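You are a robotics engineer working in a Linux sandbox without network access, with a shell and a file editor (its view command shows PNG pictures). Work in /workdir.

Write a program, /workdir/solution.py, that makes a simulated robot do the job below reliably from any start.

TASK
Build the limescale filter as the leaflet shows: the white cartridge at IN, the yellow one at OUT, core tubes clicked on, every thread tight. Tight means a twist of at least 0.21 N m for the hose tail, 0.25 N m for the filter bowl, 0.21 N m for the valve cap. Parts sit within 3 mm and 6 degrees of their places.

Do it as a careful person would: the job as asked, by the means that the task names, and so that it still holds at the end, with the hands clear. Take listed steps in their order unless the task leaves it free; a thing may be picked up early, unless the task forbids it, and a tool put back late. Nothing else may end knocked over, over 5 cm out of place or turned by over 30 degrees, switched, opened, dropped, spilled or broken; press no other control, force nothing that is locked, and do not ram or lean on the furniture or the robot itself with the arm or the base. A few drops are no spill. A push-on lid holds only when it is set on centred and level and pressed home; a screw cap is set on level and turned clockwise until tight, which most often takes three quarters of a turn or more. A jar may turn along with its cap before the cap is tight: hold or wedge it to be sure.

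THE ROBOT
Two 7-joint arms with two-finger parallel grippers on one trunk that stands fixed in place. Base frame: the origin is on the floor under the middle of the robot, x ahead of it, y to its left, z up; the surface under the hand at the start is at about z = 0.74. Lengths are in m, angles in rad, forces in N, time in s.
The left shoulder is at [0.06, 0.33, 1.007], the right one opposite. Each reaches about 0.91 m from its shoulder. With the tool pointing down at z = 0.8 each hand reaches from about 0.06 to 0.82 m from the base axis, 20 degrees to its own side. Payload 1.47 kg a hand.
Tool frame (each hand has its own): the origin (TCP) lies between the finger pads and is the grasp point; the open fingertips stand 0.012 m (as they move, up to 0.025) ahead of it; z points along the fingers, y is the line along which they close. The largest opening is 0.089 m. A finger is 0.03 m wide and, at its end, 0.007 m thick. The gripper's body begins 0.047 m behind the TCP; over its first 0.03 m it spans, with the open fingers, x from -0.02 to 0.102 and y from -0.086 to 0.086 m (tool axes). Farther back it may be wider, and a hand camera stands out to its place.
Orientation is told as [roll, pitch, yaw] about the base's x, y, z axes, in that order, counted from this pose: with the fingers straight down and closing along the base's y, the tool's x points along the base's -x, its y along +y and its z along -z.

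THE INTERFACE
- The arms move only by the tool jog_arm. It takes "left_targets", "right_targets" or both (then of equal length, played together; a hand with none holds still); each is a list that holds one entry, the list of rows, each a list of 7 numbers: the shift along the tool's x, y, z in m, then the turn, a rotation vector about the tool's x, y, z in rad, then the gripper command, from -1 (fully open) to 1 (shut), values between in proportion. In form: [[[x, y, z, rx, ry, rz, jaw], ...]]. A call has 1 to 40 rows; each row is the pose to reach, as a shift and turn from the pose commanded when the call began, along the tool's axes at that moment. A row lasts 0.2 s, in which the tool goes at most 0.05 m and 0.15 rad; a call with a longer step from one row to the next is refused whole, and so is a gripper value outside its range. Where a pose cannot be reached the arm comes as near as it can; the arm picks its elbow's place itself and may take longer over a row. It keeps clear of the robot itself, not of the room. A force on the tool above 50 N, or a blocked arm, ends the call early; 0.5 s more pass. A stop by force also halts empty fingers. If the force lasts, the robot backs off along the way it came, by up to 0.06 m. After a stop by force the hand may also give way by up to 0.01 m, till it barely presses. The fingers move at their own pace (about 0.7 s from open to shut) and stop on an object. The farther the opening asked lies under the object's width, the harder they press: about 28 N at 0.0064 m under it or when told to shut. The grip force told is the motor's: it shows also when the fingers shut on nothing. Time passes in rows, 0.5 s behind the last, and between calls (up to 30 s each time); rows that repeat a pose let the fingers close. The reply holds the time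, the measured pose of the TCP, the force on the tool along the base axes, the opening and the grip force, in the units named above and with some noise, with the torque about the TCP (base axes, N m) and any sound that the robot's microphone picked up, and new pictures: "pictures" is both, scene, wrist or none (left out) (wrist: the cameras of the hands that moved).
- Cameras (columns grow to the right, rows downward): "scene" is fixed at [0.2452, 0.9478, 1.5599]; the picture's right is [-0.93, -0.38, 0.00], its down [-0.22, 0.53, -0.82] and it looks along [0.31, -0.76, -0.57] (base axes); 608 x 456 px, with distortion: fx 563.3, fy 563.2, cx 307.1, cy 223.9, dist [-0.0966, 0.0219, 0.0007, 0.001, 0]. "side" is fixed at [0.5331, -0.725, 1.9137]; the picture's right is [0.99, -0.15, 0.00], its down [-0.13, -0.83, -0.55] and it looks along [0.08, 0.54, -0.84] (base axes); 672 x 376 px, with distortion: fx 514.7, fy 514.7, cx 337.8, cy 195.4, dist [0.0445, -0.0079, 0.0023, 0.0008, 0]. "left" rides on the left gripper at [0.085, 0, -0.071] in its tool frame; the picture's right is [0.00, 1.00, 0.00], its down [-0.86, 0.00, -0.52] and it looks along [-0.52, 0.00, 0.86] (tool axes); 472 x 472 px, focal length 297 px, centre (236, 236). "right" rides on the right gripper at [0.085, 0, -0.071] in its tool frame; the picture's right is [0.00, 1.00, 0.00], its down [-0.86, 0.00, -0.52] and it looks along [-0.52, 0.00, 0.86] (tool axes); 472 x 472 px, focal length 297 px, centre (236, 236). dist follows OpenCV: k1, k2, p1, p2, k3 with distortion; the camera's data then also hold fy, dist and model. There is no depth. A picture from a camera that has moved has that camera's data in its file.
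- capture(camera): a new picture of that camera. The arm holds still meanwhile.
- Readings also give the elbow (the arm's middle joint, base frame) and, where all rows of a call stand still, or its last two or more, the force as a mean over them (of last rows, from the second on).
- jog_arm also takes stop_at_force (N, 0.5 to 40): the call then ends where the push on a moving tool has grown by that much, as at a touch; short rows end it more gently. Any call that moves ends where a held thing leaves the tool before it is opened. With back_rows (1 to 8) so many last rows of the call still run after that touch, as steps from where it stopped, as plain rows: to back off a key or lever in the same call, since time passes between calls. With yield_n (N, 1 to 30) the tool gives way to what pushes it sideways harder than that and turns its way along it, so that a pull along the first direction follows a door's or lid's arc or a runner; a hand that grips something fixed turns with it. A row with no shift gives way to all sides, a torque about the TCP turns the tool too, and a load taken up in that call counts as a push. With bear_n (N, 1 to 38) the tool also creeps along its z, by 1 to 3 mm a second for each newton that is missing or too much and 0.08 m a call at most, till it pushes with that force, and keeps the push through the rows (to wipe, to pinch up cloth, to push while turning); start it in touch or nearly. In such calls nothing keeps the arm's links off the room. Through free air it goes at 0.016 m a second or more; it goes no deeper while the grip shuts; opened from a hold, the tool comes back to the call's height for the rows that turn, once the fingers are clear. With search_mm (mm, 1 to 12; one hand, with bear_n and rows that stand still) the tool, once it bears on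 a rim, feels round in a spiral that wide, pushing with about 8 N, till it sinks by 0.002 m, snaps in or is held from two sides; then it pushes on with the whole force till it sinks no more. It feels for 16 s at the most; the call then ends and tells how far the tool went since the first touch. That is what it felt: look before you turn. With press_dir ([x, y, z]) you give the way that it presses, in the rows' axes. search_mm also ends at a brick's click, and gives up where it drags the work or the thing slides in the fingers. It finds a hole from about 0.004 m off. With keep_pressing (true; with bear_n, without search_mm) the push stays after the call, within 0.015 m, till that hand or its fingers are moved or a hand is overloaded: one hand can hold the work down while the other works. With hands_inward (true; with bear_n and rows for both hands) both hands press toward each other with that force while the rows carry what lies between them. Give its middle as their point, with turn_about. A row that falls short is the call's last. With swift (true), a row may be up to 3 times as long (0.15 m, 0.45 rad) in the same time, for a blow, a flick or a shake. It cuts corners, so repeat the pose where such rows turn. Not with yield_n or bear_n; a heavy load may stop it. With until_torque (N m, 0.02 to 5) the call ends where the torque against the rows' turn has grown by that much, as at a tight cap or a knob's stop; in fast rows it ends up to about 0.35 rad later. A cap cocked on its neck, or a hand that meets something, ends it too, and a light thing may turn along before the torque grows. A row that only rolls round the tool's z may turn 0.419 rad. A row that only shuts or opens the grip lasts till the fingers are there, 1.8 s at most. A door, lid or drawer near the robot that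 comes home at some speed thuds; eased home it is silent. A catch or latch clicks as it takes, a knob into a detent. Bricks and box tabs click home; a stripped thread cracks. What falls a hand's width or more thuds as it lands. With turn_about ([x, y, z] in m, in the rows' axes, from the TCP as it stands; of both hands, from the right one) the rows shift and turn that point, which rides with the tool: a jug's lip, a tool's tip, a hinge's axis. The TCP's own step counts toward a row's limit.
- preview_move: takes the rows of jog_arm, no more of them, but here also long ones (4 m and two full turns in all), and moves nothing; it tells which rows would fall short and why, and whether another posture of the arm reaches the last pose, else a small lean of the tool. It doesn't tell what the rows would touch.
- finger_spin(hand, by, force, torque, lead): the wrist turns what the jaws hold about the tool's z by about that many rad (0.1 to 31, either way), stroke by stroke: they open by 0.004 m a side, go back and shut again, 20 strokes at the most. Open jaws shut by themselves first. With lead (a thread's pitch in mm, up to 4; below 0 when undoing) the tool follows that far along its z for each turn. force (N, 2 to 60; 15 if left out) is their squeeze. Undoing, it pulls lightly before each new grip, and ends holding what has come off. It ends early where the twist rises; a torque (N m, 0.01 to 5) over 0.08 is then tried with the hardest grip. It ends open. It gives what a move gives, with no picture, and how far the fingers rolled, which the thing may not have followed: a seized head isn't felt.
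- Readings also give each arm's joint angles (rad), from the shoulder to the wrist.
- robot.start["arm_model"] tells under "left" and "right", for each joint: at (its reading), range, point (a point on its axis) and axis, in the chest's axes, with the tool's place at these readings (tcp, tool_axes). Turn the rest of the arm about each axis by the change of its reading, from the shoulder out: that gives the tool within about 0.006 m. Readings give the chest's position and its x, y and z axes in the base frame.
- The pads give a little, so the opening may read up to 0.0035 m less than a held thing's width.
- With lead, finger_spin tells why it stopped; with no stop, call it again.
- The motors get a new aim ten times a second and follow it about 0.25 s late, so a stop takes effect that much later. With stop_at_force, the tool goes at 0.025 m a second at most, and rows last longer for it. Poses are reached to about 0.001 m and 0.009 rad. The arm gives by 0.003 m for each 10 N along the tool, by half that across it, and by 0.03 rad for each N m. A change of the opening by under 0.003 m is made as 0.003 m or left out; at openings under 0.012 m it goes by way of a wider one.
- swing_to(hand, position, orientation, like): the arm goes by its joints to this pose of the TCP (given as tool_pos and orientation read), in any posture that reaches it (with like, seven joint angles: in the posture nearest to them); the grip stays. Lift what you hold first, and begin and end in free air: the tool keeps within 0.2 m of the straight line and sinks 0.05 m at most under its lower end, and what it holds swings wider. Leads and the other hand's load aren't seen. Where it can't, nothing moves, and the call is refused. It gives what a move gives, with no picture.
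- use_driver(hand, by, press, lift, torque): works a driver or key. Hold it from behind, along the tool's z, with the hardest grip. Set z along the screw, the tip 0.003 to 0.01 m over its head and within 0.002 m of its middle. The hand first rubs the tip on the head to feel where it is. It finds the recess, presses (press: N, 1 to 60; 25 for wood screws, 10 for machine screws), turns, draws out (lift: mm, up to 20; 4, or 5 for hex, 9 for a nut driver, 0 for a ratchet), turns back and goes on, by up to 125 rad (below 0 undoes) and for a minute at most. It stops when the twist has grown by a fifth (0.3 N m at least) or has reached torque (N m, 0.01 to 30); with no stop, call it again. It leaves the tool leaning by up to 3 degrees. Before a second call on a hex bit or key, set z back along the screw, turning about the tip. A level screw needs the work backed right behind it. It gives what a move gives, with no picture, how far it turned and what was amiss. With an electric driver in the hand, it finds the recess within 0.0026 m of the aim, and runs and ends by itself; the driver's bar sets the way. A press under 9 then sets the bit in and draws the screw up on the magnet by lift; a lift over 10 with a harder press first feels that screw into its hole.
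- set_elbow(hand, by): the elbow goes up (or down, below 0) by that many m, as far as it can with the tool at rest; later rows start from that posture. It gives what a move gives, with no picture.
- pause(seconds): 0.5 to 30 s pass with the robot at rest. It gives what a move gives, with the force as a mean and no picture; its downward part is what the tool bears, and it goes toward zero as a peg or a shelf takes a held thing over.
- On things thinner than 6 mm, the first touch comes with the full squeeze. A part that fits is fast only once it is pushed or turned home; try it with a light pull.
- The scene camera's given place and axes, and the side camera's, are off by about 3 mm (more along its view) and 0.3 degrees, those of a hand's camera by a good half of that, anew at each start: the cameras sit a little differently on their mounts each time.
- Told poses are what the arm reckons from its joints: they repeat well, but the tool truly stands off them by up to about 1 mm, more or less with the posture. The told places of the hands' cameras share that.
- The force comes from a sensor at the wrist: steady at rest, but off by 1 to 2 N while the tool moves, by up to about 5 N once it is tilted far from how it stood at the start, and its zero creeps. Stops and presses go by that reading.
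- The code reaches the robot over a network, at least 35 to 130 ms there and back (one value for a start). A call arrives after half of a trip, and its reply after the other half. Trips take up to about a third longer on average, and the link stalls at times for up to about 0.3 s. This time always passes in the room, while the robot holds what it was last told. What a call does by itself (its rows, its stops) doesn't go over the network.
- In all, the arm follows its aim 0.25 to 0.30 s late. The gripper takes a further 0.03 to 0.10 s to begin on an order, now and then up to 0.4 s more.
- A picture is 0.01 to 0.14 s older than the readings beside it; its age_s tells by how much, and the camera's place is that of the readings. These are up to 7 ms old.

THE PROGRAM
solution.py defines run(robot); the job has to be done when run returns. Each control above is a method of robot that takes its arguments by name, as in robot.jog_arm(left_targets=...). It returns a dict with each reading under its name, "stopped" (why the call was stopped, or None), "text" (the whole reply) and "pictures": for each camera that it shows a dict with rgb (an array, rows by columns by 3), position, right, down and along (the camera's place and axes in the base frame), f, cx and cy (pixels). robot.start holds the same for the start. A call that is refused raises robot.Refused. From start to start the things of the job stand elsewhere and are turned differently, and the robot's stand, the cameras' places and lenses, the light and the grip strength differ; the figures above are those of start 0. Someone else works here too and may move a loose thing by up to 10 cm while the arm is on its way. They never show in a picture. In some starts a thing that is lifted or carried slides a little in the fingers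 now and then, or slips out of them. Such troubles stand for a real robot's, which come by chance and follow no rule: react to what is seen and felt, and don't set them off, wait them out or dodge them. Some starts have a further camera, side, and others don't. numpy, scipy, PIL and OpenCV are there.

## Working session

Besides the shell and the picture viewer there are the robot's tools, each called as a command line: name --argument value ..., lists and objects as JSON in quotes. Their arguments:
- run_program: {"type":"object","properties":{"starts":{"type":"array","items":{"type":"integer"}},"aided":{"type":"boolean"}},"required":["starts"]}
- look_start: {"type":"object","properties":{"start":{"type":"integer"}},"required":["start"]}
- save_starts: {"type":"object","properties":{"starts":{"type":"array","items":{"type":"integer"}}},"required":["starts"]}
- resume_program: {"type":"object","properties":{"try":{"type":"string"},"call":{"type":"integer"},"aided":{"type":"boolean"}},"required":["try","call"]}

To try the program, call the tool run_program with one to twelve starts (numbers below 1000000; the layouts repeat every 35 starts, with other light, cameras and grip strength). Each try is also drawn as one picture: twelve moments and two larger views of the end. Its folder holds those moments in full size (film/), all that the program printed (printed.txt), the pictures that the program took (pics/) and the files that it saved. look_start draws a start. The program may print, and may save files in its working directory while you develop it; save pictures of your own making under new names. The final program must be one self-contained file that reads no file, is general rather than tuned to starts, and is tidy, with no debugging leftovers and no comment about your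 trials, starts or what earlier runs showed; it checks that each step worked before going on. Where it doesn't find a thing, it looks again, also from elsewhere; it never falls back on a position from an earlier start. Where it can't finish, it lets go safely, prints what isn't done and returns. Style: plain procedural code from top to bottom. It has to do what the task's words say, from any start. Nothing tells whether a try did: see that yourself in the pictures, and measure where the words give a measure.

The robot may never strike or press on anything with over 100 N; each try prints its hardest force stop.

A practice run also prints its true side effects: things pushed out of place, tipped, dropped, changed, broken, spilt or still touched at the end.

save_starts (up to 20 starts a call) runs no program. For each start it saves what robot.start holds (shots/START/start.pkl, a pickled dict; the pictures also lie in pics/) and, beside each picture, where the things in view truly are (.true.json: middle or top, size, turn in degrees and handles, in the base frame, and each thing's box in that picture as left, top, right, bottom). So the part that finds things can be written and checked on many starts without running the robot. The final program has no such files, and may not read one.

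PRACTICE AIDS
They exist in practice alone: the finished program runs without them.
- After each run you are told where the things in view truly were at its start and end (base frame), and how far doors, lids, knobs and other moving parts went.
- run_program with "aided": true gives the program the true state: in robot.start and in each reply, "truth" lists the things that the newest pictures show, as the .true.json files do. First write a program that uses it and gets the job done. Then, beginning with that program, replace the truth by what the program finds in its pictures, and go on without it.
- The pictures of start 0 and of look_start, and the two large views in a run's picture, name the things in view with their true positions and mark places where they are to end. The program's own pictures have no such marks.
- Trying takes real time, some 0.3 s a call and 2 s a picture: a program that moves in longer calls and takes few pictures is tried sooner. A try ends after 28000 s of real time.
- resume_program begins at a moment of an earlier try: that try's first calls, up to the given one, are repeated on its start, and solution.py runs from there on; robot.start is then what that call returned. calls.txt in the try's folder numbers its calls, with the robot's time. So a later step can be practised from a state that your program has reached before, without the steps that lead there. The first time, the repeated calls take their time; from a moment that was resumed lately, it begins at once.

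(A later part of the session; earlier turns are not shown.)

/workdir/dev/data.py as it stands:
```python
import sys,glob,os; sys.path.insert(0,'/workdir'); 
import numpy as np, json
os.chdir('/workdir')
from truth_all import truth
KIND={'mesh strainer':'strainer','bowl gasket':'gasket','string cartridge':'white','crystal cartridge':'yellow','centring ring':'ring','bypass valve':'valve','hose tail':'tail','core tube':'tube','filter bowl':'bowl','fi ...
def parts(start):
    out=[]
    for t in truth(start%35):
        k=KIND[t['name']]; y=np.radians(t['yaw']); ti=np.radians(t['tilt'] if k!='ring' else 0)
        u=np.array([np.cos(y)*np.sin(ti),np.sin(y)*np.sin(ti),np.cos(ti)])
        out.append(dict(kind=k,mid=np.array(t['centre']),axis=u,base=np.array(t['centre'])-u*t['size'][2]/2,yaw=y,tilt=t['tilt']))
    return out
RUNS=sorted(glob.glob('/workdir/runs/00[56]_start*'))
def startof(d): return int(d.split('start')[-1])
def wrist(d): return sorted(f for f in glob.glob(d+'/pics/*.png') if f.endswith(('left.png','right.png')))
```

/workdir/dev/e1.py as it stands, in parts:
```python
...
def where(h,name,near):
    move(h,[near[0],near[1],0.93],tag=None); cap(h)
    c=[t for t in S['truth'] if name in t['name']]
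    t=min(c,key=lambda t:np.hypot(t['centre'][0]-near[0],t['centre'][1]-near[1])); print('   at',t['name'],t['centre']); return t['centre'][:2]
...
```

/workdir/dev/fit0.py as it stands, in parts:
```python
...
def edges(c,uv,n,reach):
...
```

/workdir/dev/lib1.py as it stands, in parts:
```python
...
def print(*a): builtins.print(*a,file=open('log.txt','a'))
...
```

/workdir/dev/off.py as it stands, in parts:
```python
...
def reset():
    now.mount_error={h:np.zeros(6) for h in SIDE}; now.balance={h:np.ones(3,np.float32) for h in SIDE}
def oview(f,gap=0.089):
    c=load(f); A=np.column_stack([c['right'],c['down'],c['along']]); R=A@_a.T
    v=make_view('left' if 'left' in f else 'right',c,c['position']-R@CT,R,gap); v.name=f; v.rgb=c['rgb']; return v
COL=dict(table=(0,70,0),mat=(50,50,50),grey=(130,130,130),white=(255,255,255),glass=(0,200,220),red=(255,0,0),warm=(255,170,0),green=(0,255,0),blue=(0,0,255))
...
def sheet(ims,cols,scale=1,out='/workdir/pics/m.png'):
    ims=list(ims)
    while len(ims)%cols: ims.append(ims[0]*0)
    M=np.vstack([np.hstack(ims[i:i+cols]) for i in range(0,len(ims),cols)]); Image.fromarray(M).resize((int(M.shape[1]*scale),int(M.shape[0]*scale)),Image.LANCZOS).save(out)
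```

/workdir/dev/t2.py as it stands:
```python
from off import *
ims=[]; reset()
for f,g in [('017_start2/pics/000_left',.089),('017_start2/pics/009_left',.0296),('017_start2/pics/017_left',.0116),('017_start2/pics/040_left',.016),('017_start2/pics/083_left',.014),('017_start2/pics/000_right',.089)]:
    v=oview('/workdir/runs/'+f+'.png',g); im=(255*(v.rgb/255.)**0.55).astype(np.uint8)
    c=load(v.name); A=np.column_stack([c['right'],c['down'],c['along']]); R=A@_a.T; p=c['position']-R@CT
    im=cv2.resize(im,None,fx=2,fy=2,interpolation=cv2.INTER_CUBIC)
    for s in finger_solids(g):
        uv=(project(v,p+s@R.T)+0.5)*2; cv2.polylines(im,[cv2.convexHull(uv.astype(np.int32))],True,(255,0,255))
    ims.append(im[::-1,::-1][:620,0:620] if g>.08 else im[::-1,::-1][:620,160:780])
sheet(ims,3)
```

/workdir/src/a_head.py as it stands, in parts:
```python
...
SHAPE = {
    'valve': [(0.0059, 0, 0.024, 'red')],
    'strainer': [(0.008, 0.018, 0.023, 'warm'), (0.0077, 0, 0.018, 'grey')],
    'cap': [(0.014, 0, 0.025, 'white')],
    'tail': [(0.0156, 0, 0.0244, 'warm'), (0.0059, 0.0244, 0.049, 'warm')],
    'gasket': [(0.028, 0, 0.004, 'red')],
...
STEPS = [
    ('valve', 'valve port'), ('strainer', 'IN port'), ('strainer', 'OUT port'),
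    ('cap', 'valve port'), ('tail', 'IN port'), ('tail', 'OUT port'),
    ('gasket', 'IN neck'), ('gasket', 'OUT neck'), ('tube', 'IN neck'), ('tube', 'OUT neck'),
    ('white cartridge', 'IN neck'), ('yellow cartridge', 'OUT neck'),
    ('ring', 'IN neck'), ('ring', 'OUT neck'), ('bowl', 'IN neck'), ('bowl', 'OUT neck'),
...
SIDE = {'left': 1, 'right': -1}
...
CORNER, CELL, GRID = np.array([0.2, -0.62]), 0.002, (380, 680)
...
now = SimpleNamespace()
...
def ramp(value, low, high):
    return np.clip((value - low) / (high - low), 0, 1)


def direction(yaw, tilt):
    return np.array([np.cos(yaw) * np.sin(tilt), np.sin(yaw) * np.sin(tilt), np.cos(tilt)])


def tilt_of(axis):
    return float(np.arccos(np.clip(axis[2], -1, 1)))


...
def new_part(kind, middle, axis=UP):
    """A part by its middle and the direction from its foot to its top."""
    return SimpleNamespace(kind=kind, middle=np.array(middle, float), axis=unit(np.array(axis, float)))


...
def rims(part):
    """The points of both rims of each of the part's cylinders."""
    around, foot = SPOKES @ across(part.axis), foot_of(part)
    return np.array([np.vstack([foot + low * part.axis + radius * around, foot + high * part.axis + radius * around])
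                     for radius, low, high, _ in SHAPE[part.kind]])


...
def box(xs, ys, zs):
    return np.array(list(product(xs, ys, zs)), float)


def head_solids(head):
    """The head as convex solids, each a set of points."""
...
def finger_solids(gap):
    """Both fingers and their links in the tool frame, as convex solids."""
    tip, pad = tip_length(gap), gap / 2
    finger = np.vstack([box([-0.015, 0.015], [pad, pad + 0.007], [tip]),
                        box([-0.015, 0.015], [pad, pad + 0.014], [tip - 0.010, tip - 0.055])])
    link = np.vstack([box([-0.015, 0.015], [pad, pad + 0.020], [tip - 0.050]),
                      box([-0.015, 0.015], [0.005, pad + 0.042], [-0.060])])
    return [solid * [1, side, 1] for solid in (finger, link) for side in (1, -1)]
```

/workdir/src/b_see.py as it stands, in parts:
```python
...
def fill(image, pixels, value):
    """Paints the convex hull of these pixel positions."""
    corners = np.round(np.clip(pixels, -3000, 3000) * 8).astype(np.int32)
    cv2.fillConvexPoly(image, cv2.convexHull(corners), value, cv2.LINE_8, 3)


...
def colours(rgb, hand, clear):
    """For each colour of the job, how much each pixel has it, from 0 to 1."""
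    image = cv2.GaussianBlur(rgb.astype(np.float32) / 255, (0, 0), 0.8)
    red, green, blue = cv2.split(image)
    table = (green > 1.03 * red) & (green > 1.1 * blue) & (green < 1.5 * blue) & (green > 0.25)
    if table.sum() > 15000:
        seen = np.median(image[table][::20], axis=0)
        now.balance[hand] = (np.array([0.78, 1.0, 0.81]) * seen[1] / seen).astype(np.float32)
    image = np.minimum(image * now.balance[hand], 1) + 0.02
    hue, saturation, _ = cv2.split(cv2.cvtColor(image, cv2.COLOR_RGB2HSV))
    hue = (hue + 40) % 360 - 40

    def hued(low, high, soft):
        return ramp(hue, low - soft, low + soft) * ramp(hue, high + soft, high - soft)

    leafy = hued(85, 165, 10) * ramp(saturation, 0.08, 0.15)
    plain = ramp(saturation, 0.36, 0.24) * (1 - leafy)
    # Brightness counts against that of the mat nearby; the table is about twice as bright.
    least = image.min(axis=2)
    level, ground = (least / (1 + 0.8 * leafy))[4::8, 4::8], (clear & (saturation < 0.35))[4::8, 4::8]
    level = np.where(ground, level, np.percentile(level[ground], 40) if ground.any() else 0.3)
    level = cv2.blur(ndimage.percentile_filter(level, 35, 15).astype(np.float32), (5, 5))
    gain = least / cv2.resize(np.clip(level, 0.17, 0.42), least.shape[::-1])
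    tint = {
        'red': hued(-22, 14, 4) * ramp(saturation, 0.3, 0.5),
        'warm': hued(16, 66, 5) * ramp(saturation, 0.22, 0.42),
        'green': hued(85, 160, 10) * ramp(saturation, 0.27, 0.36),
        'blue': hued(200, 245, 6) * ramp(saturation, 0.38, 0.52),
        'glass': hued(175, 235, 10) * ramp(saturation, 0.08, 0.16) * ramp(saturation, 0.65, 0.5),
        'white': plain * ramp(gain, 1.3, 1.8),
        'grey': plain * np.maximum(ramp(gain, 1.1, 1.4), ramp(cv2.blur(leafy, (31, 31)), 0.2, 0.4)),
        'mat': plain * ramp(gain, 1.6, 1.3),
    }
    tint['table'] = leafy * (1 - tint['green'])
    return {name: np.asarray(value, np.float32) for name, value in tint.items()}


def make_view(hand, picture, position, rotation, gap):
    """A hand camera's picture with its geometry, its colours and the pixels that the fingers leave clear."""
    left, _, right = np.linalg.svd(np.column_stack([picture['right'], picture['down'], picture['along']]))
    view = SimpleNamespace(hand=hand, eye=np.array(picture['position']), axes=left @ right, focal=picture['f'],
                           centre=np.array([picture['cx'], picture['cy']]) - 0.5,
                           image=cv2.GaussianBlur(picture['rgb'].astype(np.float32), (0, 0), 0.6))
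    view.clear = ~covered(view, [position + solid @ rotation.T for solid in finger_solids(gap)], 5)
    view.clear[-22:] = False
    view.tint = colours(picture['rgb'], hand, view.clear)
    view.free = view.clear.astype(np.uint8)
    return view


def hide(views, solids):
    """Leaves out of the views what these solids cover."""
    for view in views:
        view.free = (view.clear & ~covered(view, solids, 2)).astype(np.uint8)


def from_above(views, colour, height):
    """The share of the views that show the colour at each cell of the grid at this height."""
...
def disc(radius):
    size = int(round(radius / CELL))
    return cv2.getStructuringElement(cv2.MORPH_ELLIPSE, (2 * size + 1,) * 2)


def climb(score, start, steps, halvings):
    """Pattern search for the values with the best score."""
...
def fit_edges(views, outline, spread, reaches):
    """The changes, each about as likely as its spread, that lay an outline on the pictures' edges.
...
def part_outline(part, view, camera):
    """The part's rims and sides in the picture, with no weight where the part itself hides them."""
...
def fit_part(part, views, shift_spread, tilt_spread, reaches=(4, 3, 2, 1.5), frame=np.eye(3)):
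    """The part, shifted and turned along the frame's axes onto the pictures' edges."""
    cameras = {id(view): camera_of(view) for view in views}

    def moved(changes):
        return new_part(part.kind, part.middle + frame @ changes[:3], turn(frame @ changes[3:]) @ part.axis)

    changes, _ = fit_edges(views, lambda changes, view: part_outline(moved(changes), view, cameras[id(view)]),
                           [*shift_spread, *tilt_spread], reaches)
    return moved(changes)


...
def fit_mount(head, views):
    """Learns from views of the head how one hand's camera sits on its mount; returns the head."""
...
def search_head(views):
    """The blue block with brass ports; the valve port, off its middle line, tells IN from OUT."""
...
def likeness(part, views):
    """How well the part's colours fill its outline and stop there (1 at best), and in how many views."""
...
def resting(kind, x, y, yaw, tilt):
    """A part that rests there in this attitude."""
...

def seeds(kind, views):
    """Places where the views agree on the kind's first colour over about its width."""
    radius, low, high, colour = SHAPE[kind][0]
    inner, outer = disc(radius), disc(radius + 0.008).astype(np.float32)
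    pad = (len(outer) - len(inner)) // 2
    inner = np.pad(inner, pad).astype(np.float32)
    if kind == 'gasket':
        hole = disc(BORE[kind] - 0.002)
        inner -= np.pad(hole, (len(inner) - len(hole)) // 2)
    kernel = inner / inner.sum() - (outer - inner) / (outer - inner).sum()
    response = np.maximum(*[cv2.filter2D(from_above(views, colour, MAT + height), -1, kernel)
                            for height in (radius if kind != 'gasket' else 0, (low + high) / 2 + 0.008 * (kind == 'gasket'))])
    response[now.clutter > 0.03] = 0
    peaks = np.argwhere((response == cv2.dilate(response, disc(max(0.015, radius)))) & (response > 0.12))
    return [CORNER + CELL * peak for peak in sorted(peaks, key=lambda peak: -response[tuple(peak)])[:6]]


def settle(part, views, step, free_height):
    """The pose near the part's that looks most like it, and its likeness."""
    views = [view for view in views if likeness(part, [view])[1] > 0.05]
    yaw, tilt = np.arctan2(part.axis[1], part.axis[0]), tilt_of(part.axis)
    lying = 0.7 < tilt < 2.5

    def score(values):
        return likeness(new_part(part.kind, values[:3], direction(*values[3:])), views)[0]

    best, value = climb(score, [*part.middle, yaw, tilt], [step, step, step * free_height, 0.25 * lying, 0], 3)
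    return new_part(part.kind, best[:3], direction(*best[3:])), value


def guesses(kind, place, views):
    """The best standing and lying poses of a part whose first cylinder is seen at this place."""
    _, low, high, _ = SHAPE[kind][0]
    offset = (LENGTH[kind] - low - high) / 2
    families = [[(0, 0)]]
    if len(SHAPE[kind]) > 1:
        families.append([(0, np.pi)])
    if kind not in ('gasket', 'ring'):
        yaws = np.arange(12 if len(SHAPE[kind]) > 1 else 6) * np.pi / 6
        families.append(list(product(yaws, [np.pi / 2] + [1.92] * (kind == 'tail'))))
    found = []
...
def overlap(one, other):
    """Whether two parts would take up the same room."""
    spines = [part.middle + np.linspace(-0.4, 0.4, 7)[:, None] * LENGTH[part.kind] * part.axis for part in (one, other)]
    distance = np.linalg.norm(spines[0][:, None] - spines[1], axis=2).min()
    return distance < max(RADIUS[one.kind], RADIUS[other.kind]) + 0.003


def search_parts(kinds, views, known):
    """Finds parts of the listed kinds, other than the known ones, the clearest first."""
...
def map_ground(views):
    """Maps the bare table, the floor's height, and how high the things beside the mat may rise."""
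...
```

View /workdir/pics/m.png

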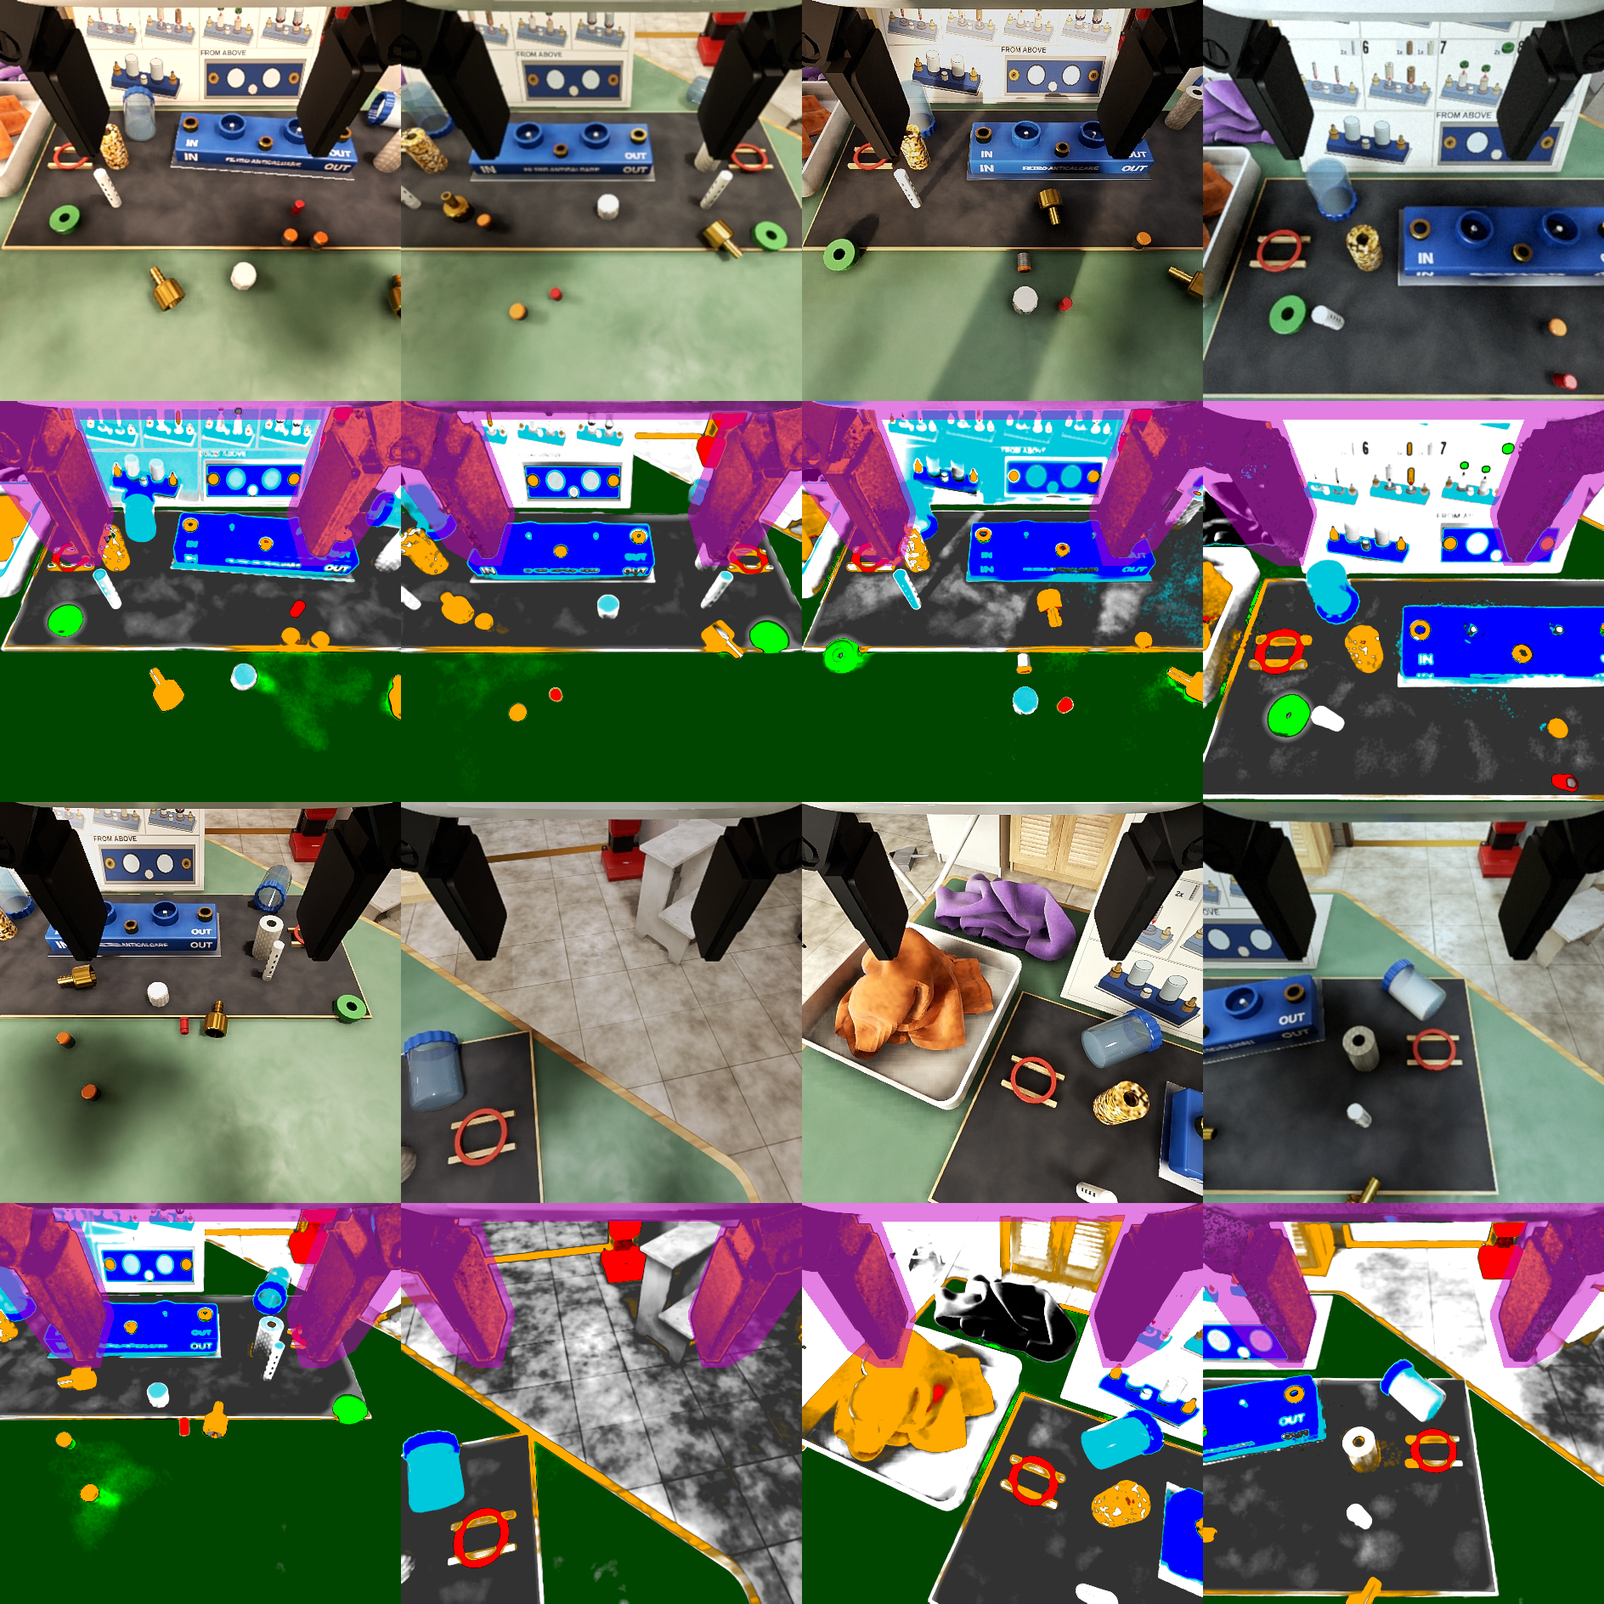

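```bash
cd /workdir/dev; sed -i 's/\b_a\b/CA/g' off.py t2.py; sed -i 's/sheet(ims,3)/sheet(ims,3,0.75)/' t2.py; python3 t2.py && echo ok
```

```text
ok
```

View /workdir/pics/m.png

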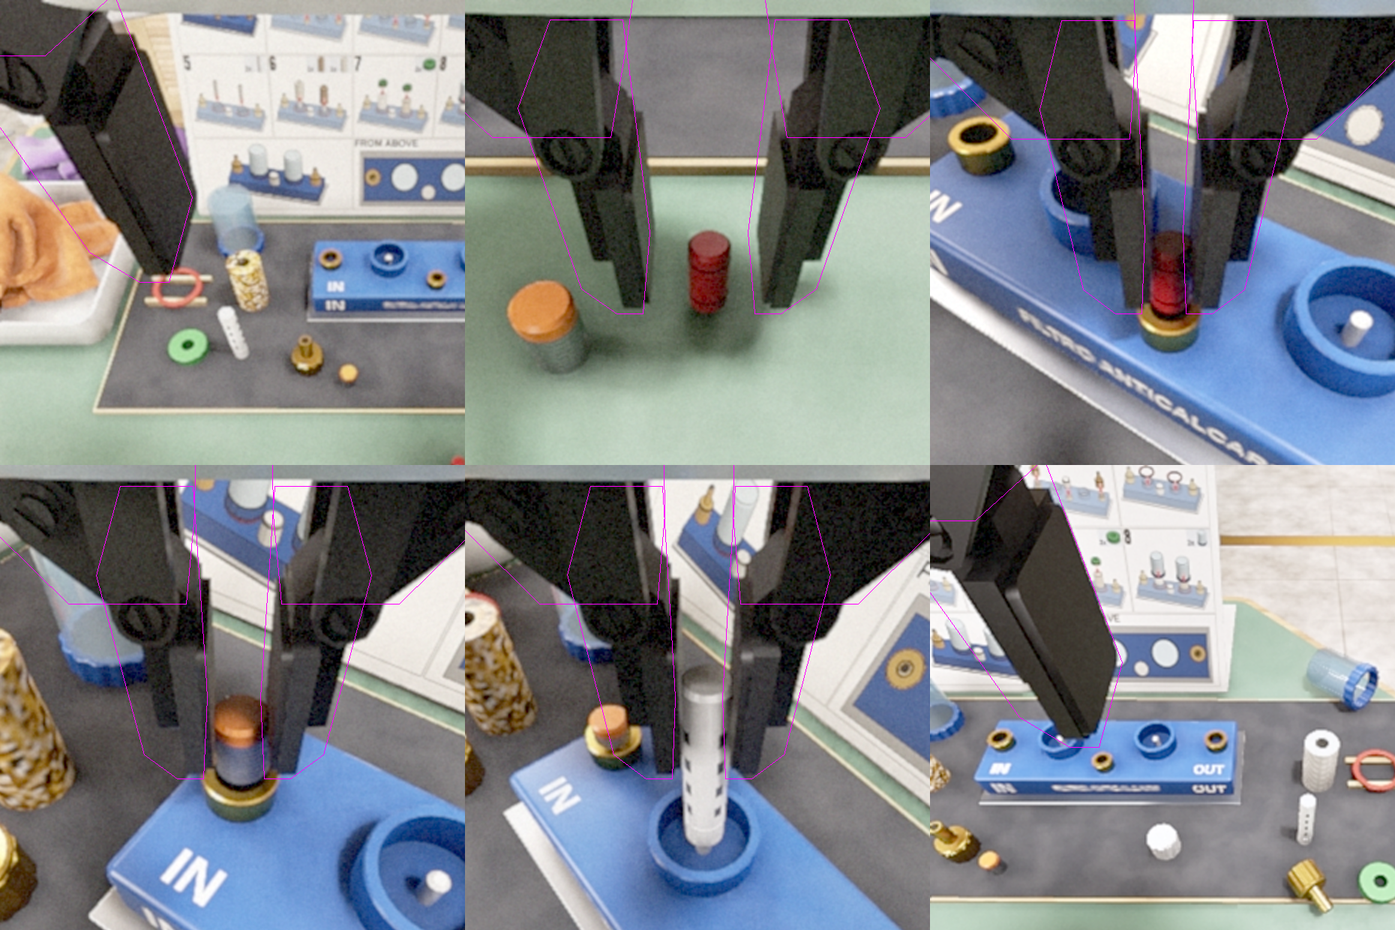

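```bash
cd /workdir; python3 - <<'E'
import re
s=open('src/a_head.py').read()
a=s.index("    finger = np.vstack([box([-0.015, 0.015], [pad, pad + 0.007], [tip]),"); b=s.index("    return [solid * [1, side, 1]")
s=s[:a]+"""    finger = np.vstack([box([-0.0145, 0.0145], [pad, pad + 0.007], [tip, tip - 0.040]),
                        box([-0.009, 0.009], [pad + 0.014], [tip - 0.010, tip - 0.040])])
    link = np.vstack([box([-0.014, 0.014], [pad, pad + 0.021], [tip - 0.038]),
                      box([-0.014, 0.014], [0.012, max(pad + 0.042, 0.062)], [-0.060])])
"""+s[b:]
open('src/a_head.py','w').write(s)
s=open('src/b_see.py').read()
s=s.replace("""    image = np.minimum(image * now.balance[hand], 1) + 0.02
    hue, saturation, _ = cv2.split""","""    image = image * (1 + (now.balance[hand] - 1) * ramp(green, 1.0, 0.6)[..., None]) + 0.02  # highlights stay white
    hue, saturation, value = cv2.split""")
s=s.replace("""        'red': hued(-22, 14, 4) * ramp(saturation, 0.3, 0.5),
        'warm': hued(16, 66, 5) * ramp(saturation, 0.22, 0.42),
        'green': hued(85, 160, 10) * ramp(saturation, 0.27, 0.36),""","""        'red': hued(-22, 14, 4) * ramp(saturation, 0.3, 0.5) * ramp(value, 0.08, 0.14),
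        'warm': hued(16, 66, 5) * ramp(saturation, 0.22, 0.42) * ramp(value, 0.08, 0.14),
        'green': hued(85, 160, 10) * ramp(saturation, 0.27, 0.36) * ramp(gain, 0.7, 1.0),""")
s=s.replace("for solid in finger_solids(gap)], 5)","for solid in finger_solids(gap)], 3)")
s=s.replace("return {name: np.asarray(value, np.float32) for name, value in tint.items()}","return {name: np.asarray(share, np.float32) for name, share in tint.items()}")
open('src/b_see.py','w').write(s)
E
cd dev; cat > t3.py <<'E'
from off import *
KINDS=[k for k,_ in STEPS]; NM={'white':'white cartridge','yellow':'yellow cartridge'}
def ang(a,b): return np.degrees(np.arccos(np.clip(a@b,-1,1)))
def top_picture(V,found):
    im=np.zeros(GRID+(3,),np.float32)
    for k,c in COL.items(): im+=from_above(V,k,0.75)[...,None]*np.array(c,np.float32)
    im=np.clip(im,0,255).astype(np.uint8); im[now.clutter>0]=im[now.clutter>0]//2+np.array([90,0,90],np.uint8)
    e=cv2.Canny(((now.floor>0.745)*255).astype(np.uint8),50,100)>0; im[e]=(255,0,255)
    for p in found:
        for s in rims(p): cv2.polylines(im,[cv2.convexHull((((s[:,:2]-CORNER)/CELL)[:,::-1]).round().astype(np.int32))],True,(255,0,255))
    return im[::-1,::-1]
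ims=[]
for d in RUNS:
    s=startof(d)
    if len(sys.argv)>1 and str(s) not in sys.argv[1:]: continue
    reset(); t0=time.time(); V=[oview(f) for f in wrist(d)]; S=V[:10]; T=parts(s); H=[p for p in T if p['kind']=='head'][0]
    head=search_head(S); t1=time.time()
    ht=np.array([*(H['mid'][:2]+0.004*np.array([-np.sin(H['yaw']),np.cos(H['yaw'])])),H['yaw']])
    def herr(h): return ((h-ht+[0,0,np.pi])%[9,9,2*np.pi]-[0,0,np.pi]+[4.5,4.5,0])%[9,9,99]-[4.5,4.5,0] if 0 else np.r_[(h-ht)[:2]*1000,np.degrees((h[2]-ht[2]+np.pi)%(2*np.pi)-np.pi)].round(1)
    o=f'== {s} head {herr(head)}'
    for h in SIDE:
        hh,share=fit_mount(head,[v for v in V if v.hand==h]); o+=f' {h[0]} {herr(hh)} {share:.2f} {(now.mount_error[h]*1000).round(1)}'
    now.head=hh; t2=time.time(); map_ground(S); found=search_parts(KINDS,S,[]); t3=time.time()
    print(o,'t %.1f %.1f %.1f'%(t1-t0,t2-t1,t3-t2)); o=''
    for p in found:
        c=[t for t in T if NM.get(t['kind'],t['kind'])==p.kind]
        if not c: o+=f' cap:{p.value:.2f}@{(p.middle*1000).round()}/{np.degrees(tilt_of(p.axis)):.0f}'; continue
        t=min(c,key=lambda t:np.linalg.norm(t['mid']-p.middle)); e=np.linalg.norm(t['mid']-p.middle)*1000; a=ang(t['axis'],p.axis)
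        if len(SHAPE[p.kind])==1: a=min(a,180-a)
        o+=f" {'!!' if e>6 or a>15 else ''}{p.kind[:3]}:{p.value:.2f}/{e:.0f}/{a:.0f}"
    rest=[(v,p) for p,v in now.candidates if not any(overlap(p,q) for q in found)]; rest.sort(key=lambda x:-x[0])
    print('  ',len(found),o,'| next',[(p.kind[:3],round(v,2)) for v,p in rest[:2]])
    hide(S,[]); ims.append(top_picture(S,found))
sheet(ims[:6],2,1.0)
E
python3 t3.py 3 4 10 24 37 40
```

```text
== 10 head [-2.  -1.   0.4] l [ 0.9 -1.7 -0.1] 0.89 [ 0.8 -0.4  1.4 -1.9 -1.5 -2.1] r [-1.   0.3  0. ] 0.78 [-1.5 -0.4 -0.6 -1.8  1.5 -1.7] t 1.2 0.2 4.3
   14  tub:0.83/2/0 tub:0.78/1/0 cap:0.77@[420. 143. 752.]/0 val:0.72/1/0 !!str:0.66/1/86 !!tai:0.65/0/114 !!tai:0.64/3/22 rin:0.60/5/0 gas:0.57/2/0 gas:0.43/3/0 !!whi:0.42/488/0 rin:0.36/4/0 !!bow:0.32/18/0 !!bow:0.32/221/90 | next [('cap', np.float64(0.53)), ('cap', np.float64(0.52))]
== 24 head [-6.  -0.   0.9] l [-0.3 -1.1 -0.3] 0.81 [-0.1  1.7 -0.2  0.2 -0.2 -1.2] r [-1.4  1.1 -0.3] 0.84 [ 0.5 -1.3  5.5 -1.1 -0.3  3. ] t 1.4 0.3 3.9
   15  tub:0.83/2/0 bow:0.78/3/1 cap:0.75@[593. 101. 759.]/0 tub:0.73/1/0 rin:0.71/1/0 tai:0.68/1/0 bow:0.66/2/0 val:0.64/2/0 rin:0.62/2/0 gas:0.61/3/0 gas:0.59/2/0 tai:0.58/2/1 !!str:0.52/524/90 str:0.46/0/0 !!whi:0.43/474/90 | next [('tub', np.float64(0.61)), ('whi', np.float64(0.42))]
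== 3 head [-5.   2.   0.2] l [-0.8  0.  -0.1] 0.85 [-1.3 -2.3  2.  -0.3 -1.  -3.2] r [ 0.6  0.7 -0. ] 0.85 [-1.9  0.1  2.2 -0.3  0.5 -3.1] t 1.0 0.2 4.5
   16  tub:0.87/1/0 cap:0.83@[420. -61. 752.]/0 whi:0.80/1/0 tub:0.75/1/0 val:0.75/1/0 rin:0.70/1/0 tai:0.70/1/2 bow:0.63/3/0 rin:0.62/6/0 yel:0.62/2/0 gas:0.54/1/0 gas:0.51/1/0 str:0.46/1/0 !!tai:0.46/12/135 str:0.45/1/0 !!bow:0.36/27/11 | next [('cap', np.float64(0.46)), ('cap', np.float64(0.45))]
== 4 head [-2.  -2.  -0.6] l [-1.9 -0.2 -0.1] 0.86 [ 0.4 -1.   3.9 -2.2  0.9 -3.5] r [ 0.5 -0.   0. ] 0.90 [-0.1 -0.1  2.8  0.3  3.9 -1.2] t 0.9 0.2 3.8
   15  tub:0.88/2/0 cap:0.80@[565. -17. 759.]/0 rin:0.74/1/0 !!tub:0.70/371/90 !!tai:0.64/1/90 !!bow:0.60/3/82 gas:0.55/0/0 !!tai:0.54/13/90 rin:0.53/5/0 str:0.50/1/0 str:0.49/1/0 !!val:0.48/431/14 !!whi:0.48/664/90 bow:0.47/2/0 !!yel:0.36/226/90 | next [('tub', np.float64(0.67)), ('tub', np.float64(0.58))]
== 37 head [-5.  -0.  -0.2] l [-1.6 -0.6 -0.1] 0.84 [-0.9 -1.9 -0.7 -2.3 -0.  -1.9] r [-3.9  1.5 -0. ] 0.78 [ 1.6 -3.1 -0.1 -5.  -2.   0.1] t 0.8 0.3 5.2
   16  rin:0.79/4/0 rin:0.79/1/0 tub:0.79/2/0 cap:0.77@[541. -86. 759.]/0 tub:0.69/4/0 bow:0.64/2/0 tai:0.60/3/0 yel:0.56/3/0 gas:0.54/3/0 bow:0.54/4/8 tai:0.53/4/2 gas:0.49/6/0 val:0.46/4/0 str:0.44/2/0 str:0.43/2/0 !!whi:0.38/903/90 | next [('tub', np.float64(0.59)), ('tub', np.float64(0.59))]
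== 40 head [-7.  -1.7  0. ] l [ 0.3 -0.7 -0.4] 0.86 [ 1.  -0.5 -0.3 -2.5  2.9 -0.8] r [-1.1 -0.2 -0.4] 0.89 [ 1.  -2.7  0.  -2.   1.9  3.2] t 1.0 0.3 5.0
   15  tub:0.88/1/0 tub:0.80/1/0 cap:0.79@[447. 118. 752.]/0 rin:0.79/1/0 tai:0.76/1/1 whi:0.76/1/0 val:0.75/1/0 rin:0.68/1/0 gas:0.59/2/0 !!tai:0.52/13/110 yel:0.52/3/0 !!str:0.43/531/90 gas:0.42/1/0 str:0.37/2/0 !!bow:0.33/38/170 | next [('whi', np.float64(0.45)), ('whi', np.float64(0.45))]
```

View /workdir/pics/m.png

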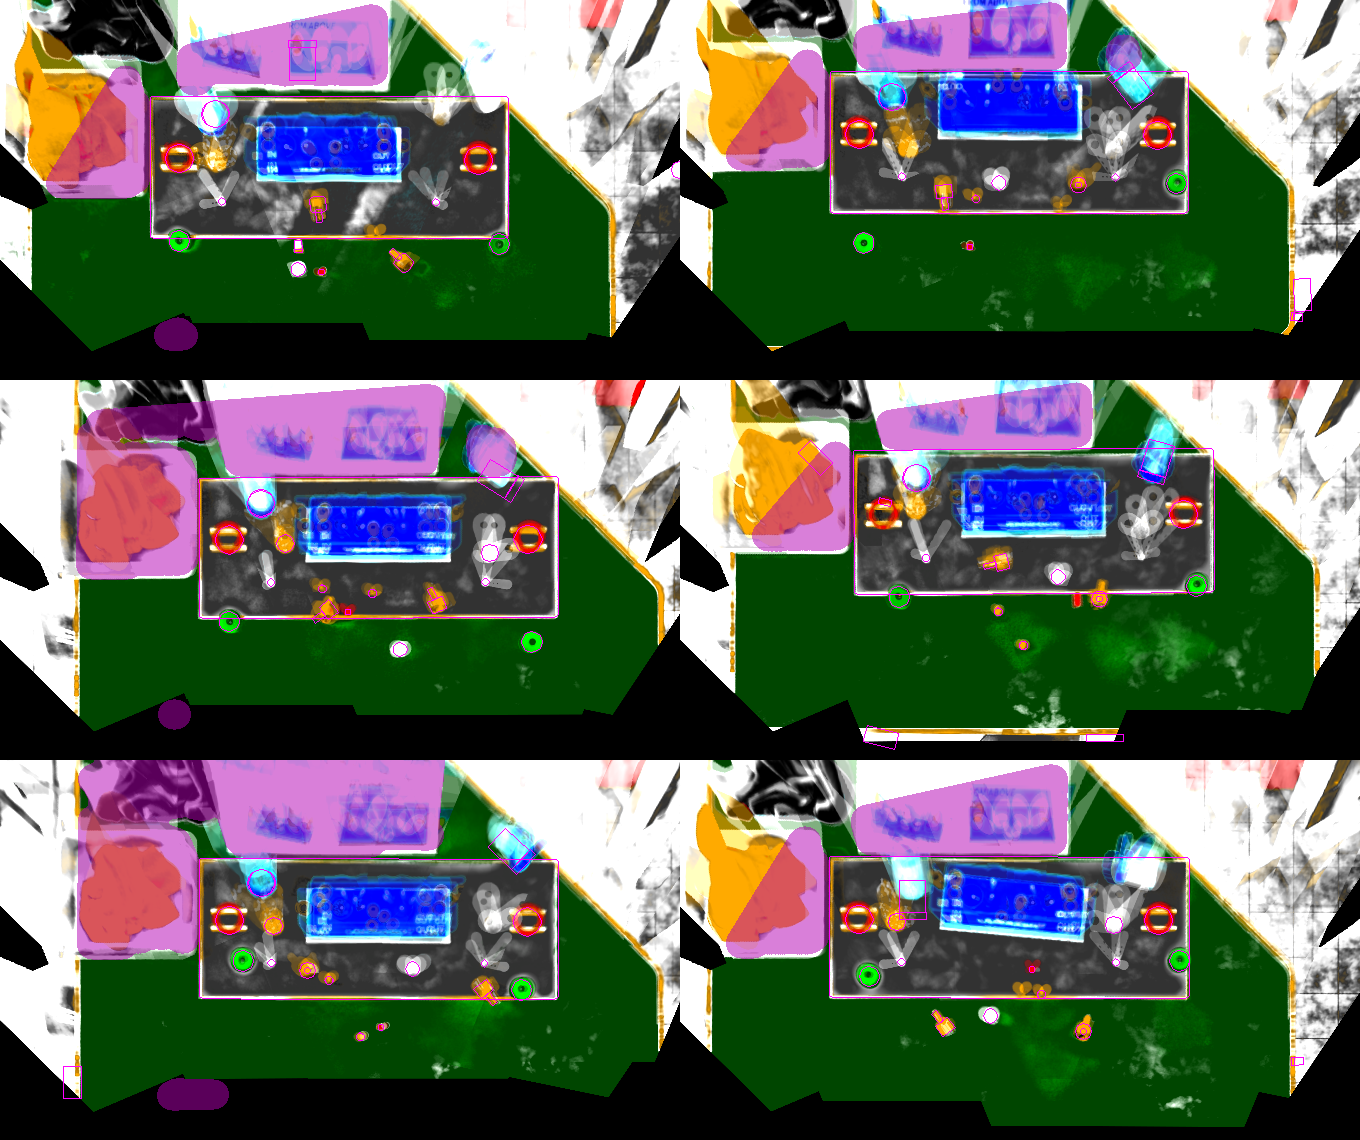

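```bash
cd /workdir; python3 - <<'E'
s=open('src/b_see.py').read()
s=s.replace("""        'glass': hued(175, 235, 10) * ramp(saturation, 0.08, 0.16) * ramp(saturation, 0.65, 0.5),
        'white': plain * ramp(gain, 1.3, 1.8),""","""        'glass': np.maximum(hued(170, 240, 10) * ramp(saturation, 0.07, 0.14), 0.6 * plain * ramp(gain, 1.5, 2)),
        'white': plain * ramp(gain, 1.15, 1.7),""")
s=s.replace("""    changes, _ = fit_edges(views, lambda changes, view: part_outline(moved(changes), view, cameras[id(view)]),
                           [*shift_spread, *tilt_spread], reaches)
    return moved(changes)""","""    changes, share = fit_edges(views, lambda changes, view: part_outline(moved(changes), view, cameras[id(view)]),
                               [*shift_spread, *tilt_spread], reaches)
    return moved(changes), share""")
s=s.replace('''"""The part, shifted and turned along the frame's axes onto the pictures' edges."""''','''"""The part, shifted and turned along the frame's axes onto the pictures' edges, and the share that fits."""''')
a=s.index("def seeds(kind, views):")
s=s[:a]+'''def seeds(kind, views):
    """Places where the views agree on the kind's first colour over about its width."""
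    radius, low, high, colour = SHAPE[kind][0]
    outer = disc(radius + 0.008).astype(np.float32)
    inner, hole = (np.pad(shape, (len(outer) - len(shape)) // 2) for shape in (disc(radius), disc(0.02)[:len(outer), :len(outer)]))
    inner = (inner - hole * (kind == 'gasket')).astype(np.float32)
    kernel = inner / inner.sum() - (outer - inner) / (outer - inner).sum()
    heights = (-0.005, 0.010) if kind == 'gasket' else (radius - 0.004, (low + high) / 2 - 0.004)
    response = np.maximum(*[cv2.filter2D(from_above(views, colour, MAT + height), -1, kernel) for height in heights])
    response *= now.area
    peaks = np.argwhere((response == cv2.dilate(response, disc(max(0.015, radius)))) & (response > 0.1))
    return [CORNER + CELL * peak for peak in sorted(peaks, key=lambda peak: -response[tuple(peak)])[:8]]


def settle(part, views, step, halvings):
    """The pose near the part's that looks most like it, and its likeness."""
    yaw, tilt = np.arctan2(part.axis[1], part.axis[0]), tilt_of(part.axis)

    def score(values):
        return likeness(new_part(part.kind, values[:3], direction(*values[3:])), views)[0]

    steps = [step, step, step * (len(views) > 2), 0.25 * (0.7 < tilt < 2.5), 0]
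    best, value = climb(score, [*part.middle, yaw, tilt], steps, halvings)
    return new_part(part.kind, best[:3], direction(*best[3:])), value


def sharpen(part, views):
    """The part fitted to the edges, and its merit by colour and edges together."""
    lying = 0.7 < tilt_of(part.axis) < 2.5
    tilt = 0.1 if lying or part.kind == 'ring' else 0.002
    part, share = fit_part(part, views, [0.002, 0.002, 0.002 if len(views) > 2 else 0.0003], [tilt] * 3)
    return part, likeness(part, views)[0] + 0.5 * share


def guesses(kind, place, views):
    """The likely standing and lying poses of a part whose first cylinder is seen at this place."""
    _, low, high, _ = SHAPE[kind][0]
    offset = (LENGTH[kind] - low - high) / 2
    views = [view for view in views if likeness(resting(kind, *place, 0, 0), [view])[1] > 0.1]
    attitudes = [(0, 0)] + [(0, np.pi)] * (len(SHAPE[kind]) > 1)
    if kind not in ('gasket', 'ring'):
        attitudes += product(np.arange(4 * len(SHAPE[kind])) * np.pi / 4, [np.pi / 2] + [1.92] * (kind == 'tail'))
    parts = [resting(kind, *(place + offset * direction(*attitude)[:2]), *attitude) for attitude in attitudes]
    if max(likeness(part, views)[0] for part in parts) < 0.15:
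        return []
    rough = sorted((settle(part, views, 0.004, 1) for part in parts), key=lambda guess: -guess[1])
    return [sharpen(settle(part, views, 0.002, 2)[0], views) for part, value in rough[:4] if value > 0.7 * rough[0][1]]


def overlap(one, other):
    """Whether two parts would take up the same room."""
    spines = [part.middle + np.linspace(-0.4, 0.4, 7)[:, None] * LENGTH[part.kind] * part.axis for part in (one, other)]
    distance = np.linalg.norm(spines[0][:, None] - spines[1], axis=2).min()
    return distance < max(RADIUS[one.kind], RADIUS[other.kind]) + 0.003


def solids_of(parts):
    return [solid for part in parts for solid in rims(part)]


def search_parts(kinds, views, known):
    """Finds parts of the listed kinds, other than the known ones; the clear ones then make way for the rest."""
    missing, found = list(kinds), []
    for enough in 0.9, 0.6:
        hide(views, head_solids(now.head) + solids_of(known + found))
        candidates = [guess for kind in sorted(set(missing)) for place in seeds(kind, views)
                      for guess in guesses(kind, place, views)]
        for part, merit in sorted(candidates, key=lambda guess: -guess[1]):
            if merit > enough and part.kind in missing and not any(overlap(part, other) for other in known + found):
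                missing.remove(part.kind)
                found.append(part)
                part.value = merit
        now.candidates += candidates
    return found


def map_ground(views, solids):
    """Maps the bare table, the floor's height, where parts may be, and how high other things may rise."""
    hide(views, solids)
    table, mat = from_above(views, 'table', TABLE), from_above(views, 'mat', MAT)
    now.bare = cv2.morphologyEx((table > 0.4).astype(np.uint8), cv2.MORPH_OPEN, disc(0.006))
    top, board = np.zeros(GRID, np.uint8), np.zeros(GRID, np.uint8)
    fill(top, cv2.findNonZero(now.bare)[:, 0], 1)
    labels, _ = ndimage.label(cv2.morphologyEx(top * (mat > 0.5), cv2.MORPH_OPEN, disc(0.004)))
    dark = labels == np.bincount(labels[labels > 0]).argmax()
    fill(board, cv2.boxPoints(cv2.minAreaRect(cv2.findNonZero(dark.astype(np.uint8)))), 1)
    board = cv2.dilate(board, disc(0.004))
    now.floor = np.where(board, MAT, TABLE)
    now.bare[board > 0] = 0
    ground = board | now.bare
    now.area = top * cv2.morphologyEx(ground, cv2.MORPH_CLOSE, disc(0.05))
    other = top * (1 - ground) * (from_above(views, 'any', TABLE) > 0.5)
    other = cv2.dilate(cv2.morphologyEx(other, cv2.MORPH_OPEN, disc(0.024)), disc(0.016)) * other
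    now.clutter = 2.5 * CELL * ndimage.distance_transform_edt(1 - ground) * other


'''
s=s.replace("""    inner, hole = (np.pad(shape, (len(outer) - len(shape)) // 2) for shape in (disc(radius), disc(0.02)[:len(outer), :len(outer)]))
    inner = (inner - hole * (kind == 'gasket')).astype(np.float32)
""","""    distance = CELL * np.hypot(*(np.indices(outer.shape) - len(outer) // 2))
    inner = ((distance <= radius) & (distance >= BORE[kind] if kind == 'gasket' else True)).astype(np.float32)
""")
s=s.replace("""        'mat': plain * ramp(gain, 1.6, 1.3),
""","""        'mat': plain * ramp(gain, 1.6, 1.3),
        'any': np.ones_like(gain),
""")
open('src/b_see.py','w').write(s)
s=open('dev/t3.py').read()
s=s.replace("map_ground(S); found=search_parts(KINDS,S,[]);","now.candidates=[]; map_ground(S,[]); found=search_parts(KINDS,S,[]); map_ground(S,head_solids(now.head)+solids_of(found));")
s=s.replace("round(v,2))","round(float(v),2))").replace("    print(o,'t %.1f","    if len(sys.argv)>1: print(o,'t %.1f").replace("(t1-t0,t2-t1,t3-t2)); o=''","(t1-t0,t2-t1,t3-t2))\n    o=str(s)")
open('dev/t3.py','w').write(s)
E
cd dev; python3 t3.py 3 4 10 24 37 40
```

```text
== 10 head [-2.  -1.   0.4] l [ 0.9 -1.7 -0.1] 0.89 [ 0.8 -0.4  1.4 -1.9 -1.5 -2.1] r [-1.   0.3  0. ] 0.78 [-1.5 -0.4 -0.6 -1.8  1.5 -1.7] t 1.0 0.2 29.6
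   15 10 tub:1.25/3/0 tub:1.21/1/0 cap:1.16@[419. 143. 755.]/0 rin:1.05/3/14 val:0.99/4/0 !!str:0.98/2/90 gas:0.96/1/0 !!tai:0.95/1/115 bow:0.94/4/0 gas:0.88/3/0 tai:0.87/1/9 rin:0.82/2/11 !!whi:0.70/454/88 !!bow:0.70/2/166 !!str:0.68/504/98 | next [('cap', 0.77), ('tub', 0.74)]
== 24 head [-6.  -0.   0.9] l [-0.3 -1.1 -0.3] 0.81 [-0.1  1.7 -0.2  0.2 -0.2 -1.2] r [-1.4  1.1 -0.3] 0.84 [ 0.5 -1.3  5.5 -1.1 -0.3  3. ] t 1.6 0.4 38.5
   16 24 tub:1.30/2/0 tub:1.19/2/0 bow:1.13/3/1 rin:1.11/2/1 cap:1.09@[592. 102. 761.]/0 rin:1.07/2/1 gas:1.05/2/0 tai:1.05/2/0 val:1.05/4/0 gas:1.03/2/0 yel:1.02/2/0 bow:0.81/3/0 tai:0.80/2/4 !!str:0.72/523/100 str:0.71/2/0 !!whi:0.66/441/82 | next [('tub', 0.74), ('str', 0.66)]
== 3 head [-5.   2.   0.2] l [-0.8  0.  -0.1] 0.85 [-1.3 -2.3  2.  -0.3 -1.  -3.2] r [ 0.6  0.7 -0. ] 0.85 [-1.9  0.1  2.2 -0.3  0.5 -3.1] t 1.3 0.4 36.9
   16 3 tub:1.28/1/0 cap:1.23@[420. -61. 753.]/0 whi:1.22/1/0 tub:1.21/1/0 rin:1.17/2/1 val:1.10/1/0 !!bow:1.10/2/168 rin:1.04/2/10 yel:1.03/2/0 tai:0.99/1/2 gas:0.99/1/0 gas:0.92/1/0 bow:0.86/2/0 tai:0.84/0/0 str:0.78/1/0 str:0.78/2/0 | next [('whi', 0.79), ('cap', 0.73)]
== 4 head [-2.  -2.  -0.6] l [-1.9 -0.2 -0.1] 0.86 [ 0.4 -1.   3.9 -2.2  0.9 -3.5] r [ 0.5 -0.   0. ] 0.90 [-0.1 -0.1  2.8  0.3  3.9 -1.2] t 1.3 0.3 41.2
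   13 4 tub:1.33/2/0 rin:1.20/2/0 cap:1.13@[564. -18. 759.]/0 !!val:1.13/1/90 !!tai:1.02/1/90 rin:1.02/2/12 !!bow:1.00/2/77 gas:0.97/2/0 gas:0.85/2/0 str:0.82/1/0 !!tub:0.78/477/89 str:0.77/1/0 bow:0.74/2/0 | next [('str', 0.74), ('str', 0.74)]
== 37 head [-5.  -0.  -0.2] l [-1.6 -0.6 -0.1] 0.84 [-0.9 -1.9 -0.7 -2.3 -0.  -1.9] r [-3.9  1.5 -0. ] 0.78 [ 1.6 -3.1 -0.1 -5.  -2.   0.1] t 1.0 0.3 39.1
   16 37 rin:1.21/2/1 tub:1.18/2/0 rin:1.17/4/1 cap:1.10@[541. -86. 759.]/0 tub:1.08/4/0 whi:1.05/4/0 gas:0.98/2/0 tai:0.90/6/0 yel:0.90/2/0 gas:0.90/4/0 bow:0.82/5/1 !!bow:0.77/8/0 val:0.76/5/0 tai:0.76/4/13 str:0.70/3/0 str:0.68/5/0 | next [('tub', 0.81), ('tub', 0.78)]
== 40 head [-7.  -1.7  0. ] l [ 0.3 -0.7 -0.4] 0.86 [ 1.  -0.5 -0.3 -2.5  2.9 -0.8] r [-1.1 -0.2 -0.4] 0.89 [ 1.  -2.7  0.  -2.   1.9  3.2] t 1.3 0.3 34.1
   16 40 tub:1.31/1/0 tub:1.29/2/0 whi:1.27/1/0 rin:1.21/1/1 cap:1.20@[446. 118. 753.]/0 val:1.16/1/0 rin:1.12/2/1 tai:1.11/2/1 !!tai:1.11/2/66 gas:1.07/2/0 bow:0.99/2/1 bow:0.94/2/1 yel:0.90/1/0 gas:0.87/2/0 str:0.73/1/0 str:0.69/1/0 | next [('cap', 0.67), ('cap', 0.67)]
```

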